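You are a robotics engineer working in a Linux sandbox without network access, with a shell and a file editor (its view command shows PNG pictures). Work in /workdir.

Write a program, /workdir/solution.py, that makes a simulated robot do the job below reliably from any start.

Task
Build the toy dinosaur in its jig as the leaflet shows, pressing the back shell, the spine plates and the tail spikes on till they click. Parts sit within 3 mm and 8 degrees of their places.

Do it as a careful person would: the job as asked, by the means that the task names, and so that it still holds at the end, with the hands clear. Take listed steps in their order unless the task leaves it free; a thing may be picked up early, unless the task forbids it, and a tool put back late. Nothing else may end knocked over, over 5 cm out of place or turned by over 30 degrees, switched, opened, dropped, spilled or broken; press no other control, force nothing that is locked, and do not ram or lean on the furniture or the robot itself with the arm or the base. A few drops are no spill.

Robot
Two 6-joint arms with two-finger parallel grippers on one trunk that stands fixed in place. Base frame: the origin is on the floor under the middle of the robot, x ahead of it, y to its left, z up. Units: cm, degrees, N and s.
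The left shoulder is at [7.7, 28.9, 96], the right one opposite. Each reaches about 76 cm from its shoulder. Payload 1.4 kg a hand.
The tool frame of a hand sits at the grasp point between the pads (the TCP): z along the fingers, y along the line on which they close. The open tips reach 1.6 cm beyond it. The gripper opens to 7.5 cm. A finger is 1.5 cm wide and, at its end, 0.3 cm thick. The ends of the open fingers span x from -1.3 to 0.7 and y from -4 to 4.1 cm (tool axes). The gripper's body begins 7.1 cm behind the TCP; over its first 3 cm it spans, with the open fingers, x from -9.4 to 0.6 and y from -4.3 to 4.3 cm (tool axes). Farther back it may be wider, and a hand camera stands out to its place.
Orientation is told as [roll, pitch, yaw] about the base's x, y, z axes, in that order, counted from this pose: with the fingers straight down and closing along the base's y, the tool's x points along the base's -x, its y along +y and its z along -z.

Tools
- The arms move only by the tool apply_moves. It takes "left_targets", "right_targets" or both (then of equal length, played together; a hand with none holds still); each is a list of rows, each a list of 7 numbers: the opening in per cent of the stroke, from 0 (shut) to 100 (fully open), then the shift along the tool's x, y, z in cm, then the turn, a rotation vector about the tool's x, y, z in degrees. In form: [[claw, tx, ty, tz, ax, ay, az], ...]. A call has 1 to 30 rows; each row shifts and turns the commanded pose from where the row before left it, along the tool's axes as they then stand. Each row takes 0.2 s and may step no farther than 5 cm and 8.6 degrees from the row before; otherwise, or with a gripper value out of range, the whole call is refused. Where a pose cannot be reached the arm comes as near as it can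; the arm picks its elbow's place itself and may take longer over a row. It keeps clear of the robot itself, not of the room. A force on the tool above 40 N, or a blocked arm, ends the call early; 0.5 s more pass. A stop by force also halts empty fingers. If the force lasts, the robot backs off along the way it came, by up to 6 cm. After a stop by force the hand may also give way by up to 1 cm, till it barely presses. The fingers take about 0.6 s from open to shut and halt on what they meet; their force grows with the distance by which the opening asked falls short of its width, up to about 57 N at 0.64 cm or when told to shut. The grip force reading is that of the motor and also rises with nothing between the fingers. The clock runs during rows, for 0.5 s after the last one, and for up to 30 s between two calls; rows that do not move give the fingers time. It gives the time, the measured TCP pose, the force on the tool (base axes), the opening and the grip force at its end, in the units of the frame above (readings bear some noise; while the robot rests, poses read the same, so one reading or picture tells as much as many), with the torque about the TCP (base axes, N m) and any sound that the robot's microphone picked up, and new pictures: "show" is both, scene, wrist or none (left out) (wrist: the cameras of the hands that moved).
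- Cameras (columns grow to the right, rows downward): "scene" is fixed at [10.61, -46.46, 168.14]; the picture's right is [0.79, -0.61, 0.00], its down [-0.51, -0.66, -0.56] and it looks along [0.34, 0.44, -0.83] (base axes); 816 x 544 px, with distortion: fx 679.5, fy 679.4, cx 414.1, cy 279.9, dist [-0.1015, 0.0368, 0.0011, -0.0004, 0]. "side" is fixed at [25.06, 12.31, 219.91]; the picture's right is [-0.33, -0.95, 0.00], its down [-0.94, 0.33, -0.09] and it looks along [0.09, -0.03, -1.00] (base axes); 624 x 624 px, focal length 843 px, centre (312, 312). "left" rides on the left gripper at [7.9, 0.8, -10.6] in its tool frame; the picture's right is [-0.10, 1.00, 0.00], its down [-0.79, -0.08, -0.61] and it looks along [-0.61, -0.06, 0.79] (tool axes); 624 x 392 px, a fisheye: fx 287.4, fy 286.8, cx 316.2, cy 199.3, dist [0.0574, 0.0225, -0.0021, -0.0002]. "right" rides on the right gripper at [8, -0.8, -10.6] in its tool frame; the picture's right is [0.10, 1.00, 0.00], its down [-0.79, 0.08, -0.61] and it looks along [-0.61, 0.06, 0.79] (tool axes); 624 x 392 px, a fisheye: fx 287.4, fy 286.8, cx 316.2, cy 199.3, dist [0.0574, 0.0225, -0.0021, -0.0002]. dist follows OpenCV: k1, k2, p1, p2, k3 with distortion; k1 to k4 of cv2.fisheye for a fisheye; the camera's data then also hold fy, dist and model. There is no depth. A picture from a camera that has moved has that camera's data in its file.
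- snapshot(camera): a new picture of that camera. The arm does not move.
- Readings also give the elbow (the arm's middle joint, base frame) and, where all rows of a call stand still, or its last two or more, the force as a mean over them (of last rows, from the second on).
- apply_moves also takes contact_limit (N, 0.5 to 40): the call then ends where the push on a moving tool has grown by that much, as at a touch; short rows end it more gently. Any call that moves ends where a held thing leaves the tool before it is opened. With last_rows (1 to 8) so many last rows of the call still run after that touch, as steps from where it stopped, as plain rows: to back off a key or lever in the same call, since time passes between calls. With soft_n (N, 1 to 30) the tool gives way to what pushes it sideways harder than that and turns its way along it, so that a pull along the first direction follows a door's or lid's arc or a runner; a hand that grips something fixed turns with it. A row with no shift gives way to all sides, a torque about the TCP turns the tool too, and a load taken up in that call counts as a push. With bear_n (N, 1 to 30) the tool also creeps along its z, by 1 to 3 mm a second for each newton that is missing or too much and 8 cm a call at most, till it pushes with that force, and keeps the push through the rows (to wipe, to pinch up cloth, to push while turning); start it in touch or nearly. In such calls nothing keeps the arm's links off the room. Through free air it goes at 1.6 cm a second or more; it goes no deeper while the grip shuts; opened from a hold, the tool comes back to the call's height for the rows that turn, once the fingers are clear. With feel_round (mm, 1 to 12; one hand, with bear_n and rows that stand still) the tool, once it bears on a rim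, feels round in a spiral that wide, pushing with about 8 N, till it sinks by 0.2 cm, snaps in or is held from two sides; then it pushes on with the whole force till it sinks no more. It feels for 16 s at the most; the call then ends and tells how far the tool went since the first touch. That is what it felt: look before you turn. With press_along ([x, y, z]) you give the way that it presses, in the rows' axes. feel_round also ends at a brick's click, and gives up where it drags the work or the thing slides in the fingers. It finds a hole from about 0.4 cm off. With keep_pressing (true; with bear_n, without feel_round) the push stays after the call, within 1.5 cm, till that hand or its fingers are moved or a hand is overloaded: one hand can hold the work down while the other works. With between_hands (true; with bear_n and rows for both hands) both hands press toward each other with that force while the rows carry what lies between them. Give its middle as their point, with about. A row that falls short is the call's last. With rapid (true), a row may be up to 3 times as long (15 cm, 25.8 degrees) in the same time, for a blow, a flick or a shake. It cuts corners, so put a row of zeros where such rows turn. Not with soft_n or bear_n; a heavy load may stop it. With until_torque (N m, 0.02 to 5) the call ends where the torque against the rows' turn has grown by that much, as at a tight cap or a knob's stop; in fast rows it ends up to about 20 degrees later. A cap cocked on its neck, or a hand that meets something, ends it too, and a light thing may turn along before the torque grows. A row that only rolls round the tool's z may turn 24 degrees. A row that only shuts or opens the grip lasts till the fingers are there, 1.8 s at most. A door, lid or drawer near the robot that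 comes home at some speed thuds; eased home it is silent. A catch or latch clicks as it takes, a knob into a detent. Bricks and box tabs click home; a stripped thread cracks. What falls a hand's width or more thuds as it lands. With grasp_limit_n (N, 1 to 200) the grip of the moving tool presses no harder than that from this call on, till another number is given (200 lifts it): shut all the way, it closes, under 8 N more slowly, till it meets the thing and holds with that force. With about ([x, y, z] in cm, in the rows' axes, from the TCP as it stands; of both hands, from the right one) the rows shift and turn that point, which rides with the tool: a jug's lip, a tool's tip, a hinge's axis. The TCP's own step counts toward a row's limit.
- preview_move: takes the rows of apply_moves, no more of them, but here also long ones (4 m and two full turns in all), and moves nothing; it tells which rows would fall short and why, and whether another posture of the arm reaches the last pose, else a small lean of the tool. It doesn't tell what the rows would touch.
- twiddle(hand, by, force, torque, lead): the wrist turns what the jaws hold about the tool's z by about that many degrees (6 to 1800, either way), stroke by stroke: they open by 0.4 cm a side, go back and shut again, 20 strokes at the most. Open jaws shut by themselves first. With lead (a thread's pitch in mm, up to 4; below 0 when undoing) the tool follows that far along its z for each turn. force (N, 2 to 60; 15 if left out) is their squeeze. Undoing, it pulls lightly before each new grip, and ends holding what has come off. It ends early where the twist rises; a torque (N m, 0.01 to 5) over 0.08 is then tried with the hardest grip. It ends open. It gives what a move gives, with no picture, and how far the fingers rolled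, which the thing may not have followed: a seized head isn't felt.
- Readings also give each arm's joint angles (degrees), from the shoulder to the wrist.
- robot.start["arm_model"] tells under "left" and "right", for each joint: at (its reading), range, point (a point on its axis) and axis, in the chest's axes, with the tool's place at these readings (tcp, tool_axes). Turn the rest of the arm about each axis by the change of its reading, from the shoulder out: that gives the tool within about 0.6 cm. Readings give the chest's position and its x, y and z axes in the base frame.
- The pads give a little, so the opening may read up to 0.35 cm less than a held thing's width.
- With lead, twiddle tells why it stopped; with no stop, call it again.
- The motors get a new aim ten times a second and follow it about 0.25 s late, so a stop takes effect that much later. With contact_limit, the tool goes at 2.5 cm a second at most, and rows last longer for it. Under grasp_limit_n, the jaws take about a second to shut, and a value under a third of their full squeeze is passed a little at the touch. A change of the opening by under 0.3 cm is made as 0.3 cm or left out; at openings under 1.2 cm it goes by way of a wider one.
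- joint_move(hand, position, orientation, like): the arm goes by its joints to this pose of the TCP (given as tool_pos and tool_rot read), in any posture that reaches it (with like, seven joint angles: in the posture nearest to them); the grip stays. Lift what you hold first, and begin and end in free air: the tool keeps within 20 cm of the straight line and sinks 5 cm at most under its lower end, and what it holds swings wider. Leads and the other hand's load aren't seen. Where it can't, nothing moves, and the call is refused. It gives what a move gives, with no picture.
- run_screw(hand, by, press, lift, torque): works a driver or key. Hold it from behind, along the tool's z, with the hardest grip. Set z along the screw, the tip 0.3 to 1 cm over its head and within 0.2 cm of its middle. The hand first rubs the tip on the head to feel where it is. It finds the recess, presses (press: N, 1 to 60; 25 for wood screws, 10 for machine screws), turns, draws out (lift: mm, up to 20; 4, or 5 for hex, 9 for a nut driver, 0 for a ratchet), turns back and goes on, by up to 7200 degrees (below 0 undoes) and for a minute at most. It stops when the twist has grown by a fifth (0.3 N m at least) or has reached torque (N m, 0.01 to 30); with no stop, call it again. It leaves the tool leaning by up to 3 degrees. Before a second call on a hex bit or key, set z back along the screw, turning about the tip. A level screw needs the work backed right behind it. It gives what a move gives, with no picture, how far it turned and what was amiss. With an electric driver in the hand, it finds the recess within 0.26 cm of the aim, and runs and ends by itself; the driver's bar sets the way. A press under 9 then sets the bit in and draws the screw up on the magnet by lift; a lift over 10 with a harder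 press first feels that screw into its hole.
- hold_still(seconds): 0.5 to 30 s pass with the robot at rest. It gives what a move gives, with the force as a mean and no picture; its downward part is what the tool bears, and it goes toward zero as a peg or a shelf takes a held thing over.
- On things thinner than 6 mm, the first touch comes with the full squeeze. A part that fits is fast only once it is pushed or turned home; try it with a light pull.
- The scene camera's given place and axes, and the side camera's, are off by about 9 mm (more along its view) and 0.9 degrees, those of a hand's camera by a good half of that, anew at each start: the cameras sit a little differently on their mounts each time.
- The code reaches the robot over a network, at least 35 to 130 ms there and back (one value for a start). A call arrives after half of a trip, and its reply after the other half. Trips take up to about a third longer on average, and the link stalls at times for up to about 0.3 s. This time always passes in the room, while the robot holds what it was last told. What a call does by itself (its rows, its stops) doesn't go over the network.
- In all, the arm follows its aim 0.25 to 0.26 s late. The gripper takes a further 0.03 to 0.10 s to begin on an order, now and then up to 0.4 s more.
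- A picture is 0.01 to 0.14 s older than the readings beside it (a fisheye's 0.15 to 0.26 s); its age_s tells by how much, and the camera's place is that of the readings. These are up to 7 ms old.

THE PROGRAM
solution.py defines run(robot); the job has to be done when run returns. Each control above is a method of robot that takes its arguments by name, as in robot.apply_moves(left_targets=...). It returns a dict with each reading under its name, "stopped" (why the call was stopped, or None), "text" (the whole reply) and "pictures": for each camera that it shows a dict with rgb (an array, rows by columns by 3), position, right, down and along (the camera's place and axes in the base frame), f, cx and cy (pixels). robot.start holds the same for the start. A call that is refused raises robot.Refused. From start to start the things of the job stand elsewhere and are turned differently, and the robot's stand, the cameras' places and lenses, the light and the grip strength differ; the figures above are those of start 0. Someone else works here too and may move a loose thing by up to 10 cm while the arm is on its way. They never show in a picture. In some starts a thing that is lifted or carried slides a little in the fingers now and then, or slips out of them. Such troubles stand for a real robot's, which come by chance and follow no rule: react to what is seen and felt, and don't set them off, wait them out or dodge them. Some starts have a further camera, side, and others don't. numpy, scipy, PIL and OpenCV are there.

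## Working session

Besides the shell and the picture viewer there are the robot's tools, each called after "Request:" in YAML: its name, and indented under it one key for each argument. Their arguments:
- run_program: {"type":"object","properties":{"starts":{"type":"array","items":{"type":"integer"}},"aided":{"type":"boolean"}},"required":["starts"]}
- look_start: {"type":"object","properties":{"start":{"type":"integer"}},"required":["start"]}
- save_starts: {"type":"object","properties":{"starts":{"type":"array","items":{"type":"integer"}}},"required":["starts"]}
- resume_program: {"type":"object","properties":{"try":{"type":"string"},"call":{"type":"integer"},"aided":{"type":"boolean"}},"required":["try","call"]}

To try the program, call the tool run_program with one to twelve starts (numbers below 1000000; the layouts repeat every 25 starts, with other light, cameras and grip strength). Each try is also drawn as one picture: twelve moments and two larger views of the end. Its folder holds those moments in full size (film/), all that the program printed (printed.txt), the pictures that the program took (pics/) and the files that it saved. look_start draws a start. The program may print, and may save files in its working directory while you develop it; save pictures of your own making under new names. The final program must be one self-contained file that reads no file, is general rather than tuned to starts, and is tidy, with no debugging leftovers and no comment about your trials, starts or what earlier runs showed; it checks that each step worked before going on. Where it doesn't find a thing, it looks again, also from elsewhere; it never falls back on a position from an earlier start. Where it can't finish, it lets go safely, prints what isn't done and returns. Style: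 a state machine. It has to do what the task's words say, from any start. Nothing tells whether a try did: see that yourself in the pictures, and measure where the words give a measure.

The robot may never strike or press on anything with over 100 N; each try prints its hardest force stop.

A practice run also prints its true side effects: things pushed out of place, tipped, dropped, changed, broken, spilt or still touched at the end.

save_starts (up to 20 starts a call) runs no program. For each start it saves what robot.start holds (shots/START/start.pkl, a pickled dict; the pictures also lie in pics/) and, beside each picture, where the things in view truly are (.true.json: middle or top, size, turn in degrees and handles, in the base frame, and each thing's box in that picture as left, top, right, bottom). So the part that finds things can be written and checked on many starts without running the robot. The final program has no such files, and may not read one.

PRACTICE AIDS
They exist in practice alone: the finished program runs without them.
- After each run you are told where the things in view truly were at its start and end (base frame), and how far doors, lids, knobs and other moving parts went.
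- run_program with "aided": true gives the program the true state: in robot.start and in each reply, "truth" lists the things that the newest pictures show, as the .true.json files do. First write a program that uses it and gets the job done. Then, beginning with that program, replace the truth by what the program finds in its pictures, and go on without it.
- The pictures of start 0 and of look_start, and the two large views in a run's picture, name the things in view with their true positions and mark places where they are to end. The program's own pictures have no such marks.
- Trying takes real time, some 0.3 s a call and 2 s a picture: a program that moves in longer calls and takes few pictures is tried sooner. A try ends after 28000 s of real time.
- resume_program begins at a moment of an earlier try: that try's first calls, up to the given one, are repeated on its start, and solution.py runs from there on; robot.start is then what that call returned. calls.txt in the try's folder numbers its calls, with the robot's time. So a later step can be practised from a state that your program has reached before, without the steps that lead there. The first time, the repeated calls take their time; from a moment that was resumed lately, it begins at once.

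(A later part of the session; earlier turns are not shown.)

```bash
cd /workdir && wc src/*.py && cat build.sh && ls runs | tail -5 && ls dev ex
```

```text
   197    891   7921 src/a_geometry.py
    50    299   2423 src/b0_paints.py
   228   1636  11408 src/b1_models.py
    52    412   2794 src/b2_leaflet.py
   266   1630  13639 src/c_fitting.py
    88    568   4700 src/d_kinematics.py
   238   1303  11773 src/e_arm.py
   134    926   7281 src/f_routes.py
   181   1111   9716 src/g_scene.py
   132    916   7866 src/h_finding.py
   163   1183   9078 src/i_planning.py
   257   1225  11884 src/j_skills.py
   153    655   6912 src/k_builder.py
  2139  12755 107395 total
cd /workdir; cat src/*.py > solution.py; [ -n "$1" ] && cat "$@" >> solution.py; python3 -c "import ast;ast.parse(open('/workdir/solution.py').read())"; wc -l solution.py
018_start26
019_start26
020_start26
021_start26
022_start26
dev:
P_back.pkl
P_belly.pkl
P_head.pkl
P_leg.pkl
P_spike.pkl
P_tail.pkl
an1.py
an10.py
an11.py
an12.py
an13.py
an2.py
an3.py
an4.py
an5.py
an6.py
an7.py
an8.py
an9.py
ba.py
beam.pkl
beam.py
beam2.py
c_plot.py
c_samples.py
c_samples2.py
cal1.pkl
cal1.py
cal2.py
dbg1.py
dbg2.py
finger1.pkl
h16.pkl
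leaf.py
leaf2.py
leaf3.py
leaf4.py
leaf5.py
leafviews.pkl
lib.py
m_finger.py
m_parts.py
m_static.py
mkscenes.py
plot.py
reach1.py
rep.py
room1.py
room2.py
room3.py
samples.pkl
samples2.pkl
scene25.pkl
scene26.pkl
scene27.pkl
scene28.pkl
scene29.pkl
scene30.pkl
scene31.pkl
scene32.pkl
scene33.pkl
scene34.pkl
scene37.pkl
scene38.pkl
scene45.pkl
scene46.pkl
scene47.pkl
static1.pkl
static2.pkl
statics.py
surv.py
t_find.py
t_find2.py
t_jig.py
t_leaf.py
t_plan.py
t_poke.py
t_reach.py
t_why.py
truth.py

ex:
a0.py
e1.py
e2.py
e3.py
e4.py
e5.py
e6.py
exp1.py
exp2.py
exp3.py
exp4.py
exp5.py
t0.py
zlog.py
```

```bash
cd /workdir && cat src/j_skills.py src/k_builder.py
```

```text
# ---------------------------------------------------------------- skills

FEELERS = [np.zeros(3)] * 2 + [radius * rotation(Z * angle) @ X for radius, turn in ((0.1, 0), (0.2, 30))
                               for angle in turn + np.array([0, 180, 120, 300, 60, 240])]
PRESSES = (5, 10, 14, 18, 22, 25, 28, 31)
GIVE = 0.55  # how far the command may run ahead of a tool that is not held up


class Mishap(Exception):
    """Something did not go as planned."""


class Hand:
    """The things that one arm does with parts, each checked by eye or by feel."""

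    def __init__(self, arm, scene):
        self.arm, self.scene = arm, scene
        self.grip_width = self.glimpse = None
        self.lead = np.zeros(3)
        self.trace = []  # dev

    def check(self, arrived):
        arm, part = self.arm, self.arm.held
        if part is not None and arm.width < min(0.5 * self.grip_width, self.grip_width - 0.15):
            part.pose, arm.held = arm.pose @ arm.grasp, None
            self.scene.forget(part)
            raise Mishap(f"the {part.name} slipped out")
        if not arrived:
            raise Mishap(arm.reply["stopped"] or "the arm found no way")

    def travel(self, angles):
        self.check(travel(self.arm, angles, self.scene))

    def slide(self, goal, stride=1.2):
        """Goes straight to a pose in short steps, each of which corrects the last."""
        start, self.lead = self.arm.pose, np.zeros(3)
        count = int(length(twist_between(start, goal)[:3]) / stride) + 1
        for k in range(count):
            self.check(self.arm.step(blend(start, goal, (k + 1) / count)))

    def settle(self, goal, across, upward=0.15, point=(0, 0, 0), tries=6):
        """Steps to the goal till a point of the tool lies this near to where it should."""
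        for _ in range(tries):
            miss = twist_between(self.arm.pose, goal, point)
            if length(miss[:2]) < across and abs(miss[2]) < upward and length(miss[3:]) < 1:
                return
            self.check(self.arm.step(goal))

    def creep(self, shift, fix, point):
        """Takes a small step, and notes how far the command has run ahead of the tool."""
        before = self.arm.pose
        self.check(self.arm.creep(np.r_[shift, 0, 0, 0], fix, point))
        self.lead += shift + fix[:3] - twist_between(before, self.arm.pose, point)[:3]
        self.lead[2] = min(self.lead[2], 0)

    def lower(self, goal, across, point=np.zeros(3), way=Z):
        """Creeps down till a point of the tool is level with its goal. Returns whether nothing stopped it."""
        for _ in range(25):
            miss = twist_between(self.arm.pose, goal, point)
            height = -miss[:3] @ way
            self.trace.append('%.0f,%.0f,%.0f' % tuple(-100 * miss[:3]))  # dev
            if height < 0.04:
                return True
            if -self.lead[2] > GIVE or length(self.lead[:2]) > GIVE:
                break
            fix = np.r_[miss[:3] + height * way, 0, 0, miss[5]]
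            drop = 0.03 if height < 0.3 and length(fix[:3]) > across else np.clip(0.5 * height, 0.07, 0.5)
            self.creep(-drop * way, 0.6 * fix, point)
        return False

    def bear_down(self, point, stride=0.15):
        """Creeps straight down till the tool rests lightly on something."""
        for _ in range(15):
            if -self.lead[2] < GIVE:
                self.creep(-stride * Z, np.zeros(6), point)

    def rise(self, height):
        self.slide(shifted(self.arm.pose, way_up(self.arm.pose) * height), 1.5)

    def study(self, part):
        view = self.scene.look(self.arm, part)
        if part.quality < 0.4:
            self.scene.forget(part)
            raise Mishap(f"the {part.name} is not where it should be")
        return view

    def in_hand(self, view):
        """The held part's pose in the tool's frame, as a picture shows it."""
        arm, tool = self.arm, view.pose @ inverse(self.arm.mount)
        part, view.riders = Part(arm.held.name, tool @ arm.grasp), gripper(inverse(arm.mount), arm.width)
        part.prior = (part.pose, stiffness([0.5, 0.04, 0.5], [1, 10, 1], tool[:3, :3]))
        quality = support(fit([(view, part)], [part], self.scene.bodies(arm.held), (12, 6, 3, 3)))
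        return inverse(tool) @ part.pose, quality

    def watch_load(self, *parts):
        """Looks at these parts and at how the held one has slid in the fingers."""
        arm = self.arm
        glimpse, quality = self.in_hand(self.scene.look(arm, *parts))
        centre, sight = arm.held.shape.centre, unit(carry(glimpse, arm.held.shape.centre) - arm.mount[:3, 3])
        slip = twist_between(self.glimpse, glimpse, centre)
        note('  held %.2f' % quality, show(slip), 'w', arm.width)  # dev
        if length(slip[:3]) < 0.25:
            slip[:3] -= sight * (slip[:3] @ sight)
        if quality > 0.3 and (length(slip[:3]) > 0.06 or length(slip[3:]) > 3):
            arm.grasp, self.glimpse = twisted(arm.grasp, slip, carry(arm.grasp, centre)), glimpse

    def take(self, part, grasp):
        """Picks a part up."""
        def above(height):
            tool = part.pose @ grasp.frame
            return shifted(tool, way_up(tool) * height)

        arm, hover = self.arm, hover_height(part, part.pose, grasp, part.site)
        near = max(sunk_depth(part, part.pose, above(0)), 0.8) + 0.5
        arm.grip(grasp.opening)
        self.travel(arm.calibration.solve(above(hover))[0])
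        if self.scene.review(self.study(part), part):
            raise Mishap("something has been moved")
        self.slide(above(near), 2.0)
        self.settle(above(near), 0.2, 0.3)
        self.trace = []  # dev
        self.lower(above(0.5), 0.3, way=way_up(arm.pose))
        self.study(part)
        self.lower(above(0), 0.08, way=way_up(arm.pose))
        note('  lower', *self.trace)  # dev
        note('  at grasp', show(twist_between(above(0), arm.pose)))  # dev
        arm.grip(0)
        note('  width', arm.width, 'of', grasp.width, 'force', arm.reply[arm.side + '_grasp_force'])  # dev
        if not max(0.15, grasp.width - 0.6) < arm.width < grasp.width + 0.4:
            arm.grip(grasp.opening)
            self.scene.forget(part)
            raise Mishap(f"the fingers missed the {part.name}")
        view = self.scene.look(arm, part)
        arm.held, arm.grasp, self.grip_width = part, inverse(arm.pose) @ part.pose, arm.width
        self.glimpse, quality = self.in_hand(view)
        note('  grasp', show(twist_between(inverse(grasp.frame), arm.grasp, grasp.centre)), 'glimpse %.2f' % quality, show(twist_between(arm.grasp, self.glimpse, grasp.centre)))  # dev
        part.move_to(part.pose)
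        self.rise(1.0)
        self.rise(hover - 1.0)
        self.watch_load()

    def relax(self):
        """Stops pushing, and stays where it is."""
        self.check(self.arm.go([self.arm.angles], 0))

    def let_go(self, grasp, frame, site):
        arm, part = self.arm, self.arm.held
        self.relax()
        arm.held = None
        part.move_to(frame, site)
        arm.grip(grasp.opening)
        self.rise(0.6)
        self.rise(hover_height(part, frame, grasp, site) - 0.6)

    def set_down(self, grasp, frame):
        """Puts the held part on the mat."""
        def above(height):
            return shifted(frame, Z * height) @ inverse(arm.grasp)

        arm, part = self.arm, self.arm.held
        self.travel(arm.calibration.solve(above(hover_height(part, frame, grasp, None)))[0])
        self.watch_load()
        self.slide(above(1.0), 1.5)
        self.watch_load()
        self.lower(above(-0.1), 0.3)
        note('  down', show(twist_between(above(0), arm.pose)))  # dev
        self.let_go(grasp, frame, None)
        part.lies_flat = True
        self.study(part)

    def enter(self, grasp, site, offset):
        """One try at lowering the held part into a site. Returns whether it went in."""
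        def above(height, aside=0.0):
            return site.pose @ pose(offset + [aside, 0, height]) @ inverse(arm.grasp)

        def height():
            return twist_between(site.pose, arm.pose @ arm.grasp, entry.key)[2]

        arm, entry = self.arm, ENTRIES[self.arm.held.name]
        hosts = [] if site.host is None else [site.host.part]
        self.travel(arm.calibration.solve(above(hover_height(arm.held, site.pose, grasp, site), entry.aside))[0])
        self.watch_load(*hosts)
        self.slide(above(entry.gates[0] + 1.3, entry.aside), 1.5)
        key = carry(arm.grasp, entry.key)
        self.settle(above(entry.gates[0] + 1.0), 0.15, 0.3, key)
        self.trace = []  # dev
        self.lower(above(entry.gates[0] + 0.4), 0.3, key)
        self.watch_load(*hosts)
        self.trace.append('|')  # dev
        key = carry(arm.grasp, entry.key)
        if all(self.lower(above(gate), 0.05, key) for gate in entry.gates):
            self.bear_down(key)
        self.trace.append('> %.0f' % (100 * height()))  # dev
        if entry.gates[-1] - 0.2 < height() < entry.gates[0] + 0.2:
            self.wiggle(key)
        note('  enter', *self.trace, show(twist_between(site.pose, arm.pose @ arm.grasp, entry.key)), self.lead)  # dev
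        return height() < min(entry.gates[-1] - 0.2, 0.4)

    def wiggle(self, point):
        """Circles with the wrist while resting on a rim, then follows down if the part has dropped."""
        turns = [0.25 * rotation(Z * angle) @ X for angle in range(0, 450, 60)]
        before = self.arm.pose
        self.check(self.arm.follow([self.arm.command + self.arm.fixing(np.r_[shift, 0, 0, 0], point) for shift in (*turns, 0 * X)]))
        self.lead -= twist_between(before, self.arm.pose, point)[:3]
        self.bear_down(point)

    def insert(self, grasp, site):
        """Lowers the held part into a site, presses it home if it is small and belongs there, and lets go."""
        arm, part = self.arm, self.arm.held
        for offset in FEELERS:
            if self.enter(grasp, site, offset):
                break
            self.relax()
            self.rise(1.5)
        else:
            raise Mishap(f"the {part.name} does not go in")
        home = site.kind == part.name
        if home and site.snaps:
            home = part.name != "back" and self.press(carry(arm.grasp, ENTRIES[part.name].key))
        self.let_go(grasp, site.pose, site)
        site.done = home
        self.study(part)

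    def press(self, point):
        """Presses down harder and harder till something snaps home, and eases off. Returns whether it holds."""
        arm, resting, start = self.arm, self.arm.command, self.arm.angles
        arm.sounds.clear()
        before = arm.pose  # dev
        for force in PRESSES:
            self.check(arm.follow([resting + arm.pushing(-Z * force, point)] * 2))
            note('  press', force, show(twist_between(before, arm.pose, point)), arm.reply[arm.side + '_wrist_force'], arm.reply.get('heard'))  # dev
            if arm.sounds:
                break
        for share in (0.65, 0.35, 0.12, 0):
            self.check(arm.follow([resting + arm.angles - start + arm.pushing(-Z * force * share, point)]))
            note('  ease', show(twist_between(before, arm.pose, point)), arm.reply[arm.side + '_wrist_force'], arm.reply.get('heard'))  # dev
        return arm.sounds[-1:] == ["snap"]

    def press_on(self, part, poke):
        """Presses a part home with the tips of the shut fingers."""
        def above(height):
            return shifted(part.pose @ poke.frame, Z * height)

        arm = self.arm
        arm.grip(0)
        self.travel(arm.calibration.solve(above(HOVER))[0])
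        self.study(part)
        self.slide(above(1.2))
        point = carry(inverse(poke.frame), poke.centre)
        self.lower(above(0.2), 0.1, point)
        self.bear_down(point)
        part.site.done = self.press(point)
        self.relax()
        self.rise(HOVER)
        self.study(part)


# ---------------------------------------------------------------- the state machine

ROUND_ABOUT = [0 * X, -8 * X, 8 * Y, 8 * X, -8 * Y]
SURVEY_SPOTS = [(-8, 12), (14, 12), (14, 36), (-8, 36), (-8, -12), (14, -12), (14, -36), (-8, -36)]


class Builder:
    """Each state is a method that does its share and returns the next state."""

    def __init__(self, robot):
        self.robot, self.scene = robot, Scene()
        jig = rough_jig_position([robot.start["pictures"][side] for side in ("left", "right")], self.scene.bench)
        self.arms = [Arm(robot, side, pose(-jig)) for side in ("left", "right")]
        self.arms[0].partner, self.arms[1].partner = self.arms[::-1]
        self.hands = {arm: Hand(arm, self.scene) for arm in self.arms}
        self.views, self.move, self.target = [], None, None
        self.mishaps = 0

    def run(self, state):
        while state is not None:
            checkpoint(self, state)  # dev
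            try:
                state = state()
            except (Mishap, self.robot.Refused) as mishap:
                note('MISHAP', mishap)  # dev
                self.mishaps += 1
                state = self.recover if self.mishaps < 6 else None

    def park(self, arm):
        posture = parking(arm, self.scene)
        if np.abs(arm.angles - posture).max() > 5:
            self.hands[arm].travel(posture)

    def look_at(self, point, distance):
        """A picture of a point, by the hand that gets the better one; or None."""
        options = [(cost + length(point - carry(arm.calibration.base, arm.chain.points[0])) / 10, k, angles)
                   for k, arm in enumerate(self.arms) for cost, angles in viewpoints(arm, point, distance, self.scene)[:1]]
        if not options:
            return None
        _, k, angles = min(options)
        arm = self.arms[k]
        self.park(arm.partner)
        arm.grip(STROKE)
        self.hands[arm].travel(angles)
        return self.scene.look(arm)

    def prepare(self):
        for arm in self.arms:
            arm.balance = neutral_balance(self.robot.start["pictures"][arm.side]["rgb"])
            arm.resync()
            arm.calibrate_mount()
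            arm.grip(STROKE)
            self.scene.balance_colours(arm, self.scene.look(arm))
            self.views.append(self.scene.look(arm))
        return self.survey

    def survey(self):
        for spot in SURVEY_SPOTS:
            self.views.append(self.look_at(np.r_[spot, 0], 29))
        self.views = [view for view in self.views if view is not None]
        frame = leaflet_pose(self.views)
        if frame is not None:
            self.scene.leaflet.pose, self.scene.leaflet.shape = frame, make_leaflet((0.6, 0.6, 0))
        Search(self.scene, self.views).run()
        self.views = []
        note('missing', self.scene.missing())  # dev
        return self.choose

    def search(self):
        """Looks for what is missing: round where it was last seen, then everywhere."""
        spots = [spot + offset for spot in self.scene.last_seen for offset in ROUND_ABOUT] + [np.r_[s, 0] for s in SURVEY_SPOTS]
        self.scene.last_seen, views = [], []
        for spot in spots:
            view = self.look_at(spot, 24)
            if view is not None:
                self.scene.review(view)
                views.append(view)
                found = Search(self.scene, views[-4:]).run()
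                note('found', [(p.name, p.centre.round(1), round(p.score, 2)) for p in found], 'missing', self.scene.missing())  # dev
            if not self.scene.missing():
                break
        return self.choose

    def choose(self):
        sites = next((todo for step in self.scene.steps if (todo := [site for site in step if not site.done])), None)
        if sites is None:
            return self.finish
        if self.scene.last_seen:
            return self.search
        for self.target in sites:
            if self.target.kind == "back" and self.target.part is not None:
                return self.press_shell
            parts = [part for part in self.scene.parts
                     if part.name == self.target.kind and not part.fixed]
            planners = [Planner(self.scene, self.arms, part) for part in parts]
            starts = [(planner, planner.costs(planner.part.pose, planner.part.site)) for planner in planners]
            for planner, start in sorted(starts, key=lambda pair: pair[1].min() - 5 * (pair[0].part is getattr(self.move, "part", None))):
                self.move = planner.plan(self.target, start)
                if self.move is not None:
                    note('PLAN', self.target.name, self.move.arm.side, 'cost %.1f' % self.move.cost, 'from', self.move.part.centre.round(1), 'to', self.move.site and self.move.site.name, self.move.pose[:3, 3].round(1), 'grasp', self.move.grasp.centre, self.move.grasp.frame[:3, :3].T.round(2).tolist()[::2])  # dev
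                    return self.fetch
        return self.finish

    def fetch(self):
        move = self.move
        self.park(move.arm.partner)
        self.hands[move.arm].take(move.part, move.grasp)
        return self.deliver

    def deliver(self):
        move, hand = self.move, self.hands[self.move.arm]
        if move.site is None:
            hand.set_down(move.grasp, move.pose)
        else:
            move.arm.grasp, hand.glimpse = (frame @ inverse(move.pose) @ move.site.pose for frame in (move.arm.grasp, hand.glimpse))
            self.move = move._replace(pose=move.site.pose)
            hand.insert(Grasp(inverse(move.arm.grasp), move.grasp.width, move.grasp.centre), move.site)
        return self.choose

    def press_shell(self):
        part = self.target.part
        planner = Planner(self.scene, self.arms, part, pokes_of(part.name))
        costs = planner.costs(part.pose)
        k, poke = np.unravel_index(np.argmin(costs), costs.shape)
        note('POKE', k, costs.min(), planner.grasps[poke].frame[:3].round(2).tolist())  # dev
        self.park(self.arms[k].partner)
        self.hands[self.arms[k]].press_on(part, planner.grasps[poke])
        if not self.target.done:
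            raise Mishap("the back shell does not snap")
        return self.choose

    def recover(self):
        """Gets the hands clear after a mishap."""
        for arm, hand in self.hands.items():
            if arm.held is None and arm.opening == 0:
                arm.grip(self.move.grasp.opening)
            if arm.pose[2, 3] < 14:
                hand.rise(4)
                arm.resync()
        return self.deliver if any(arm.held for arm in self.arms) else self.choose

    def finish(self):
        for arm in self.arms:
            self.park(arm)
        todo = [site.name for step in self.scene.steps for site in step if not site.done]
        print("Not done: " + ", ".join(todo) if todo else "The dinosaur is built.")


def run(robot):
    builder = Builder(robot)
    builder.run(builder.prepare)
```

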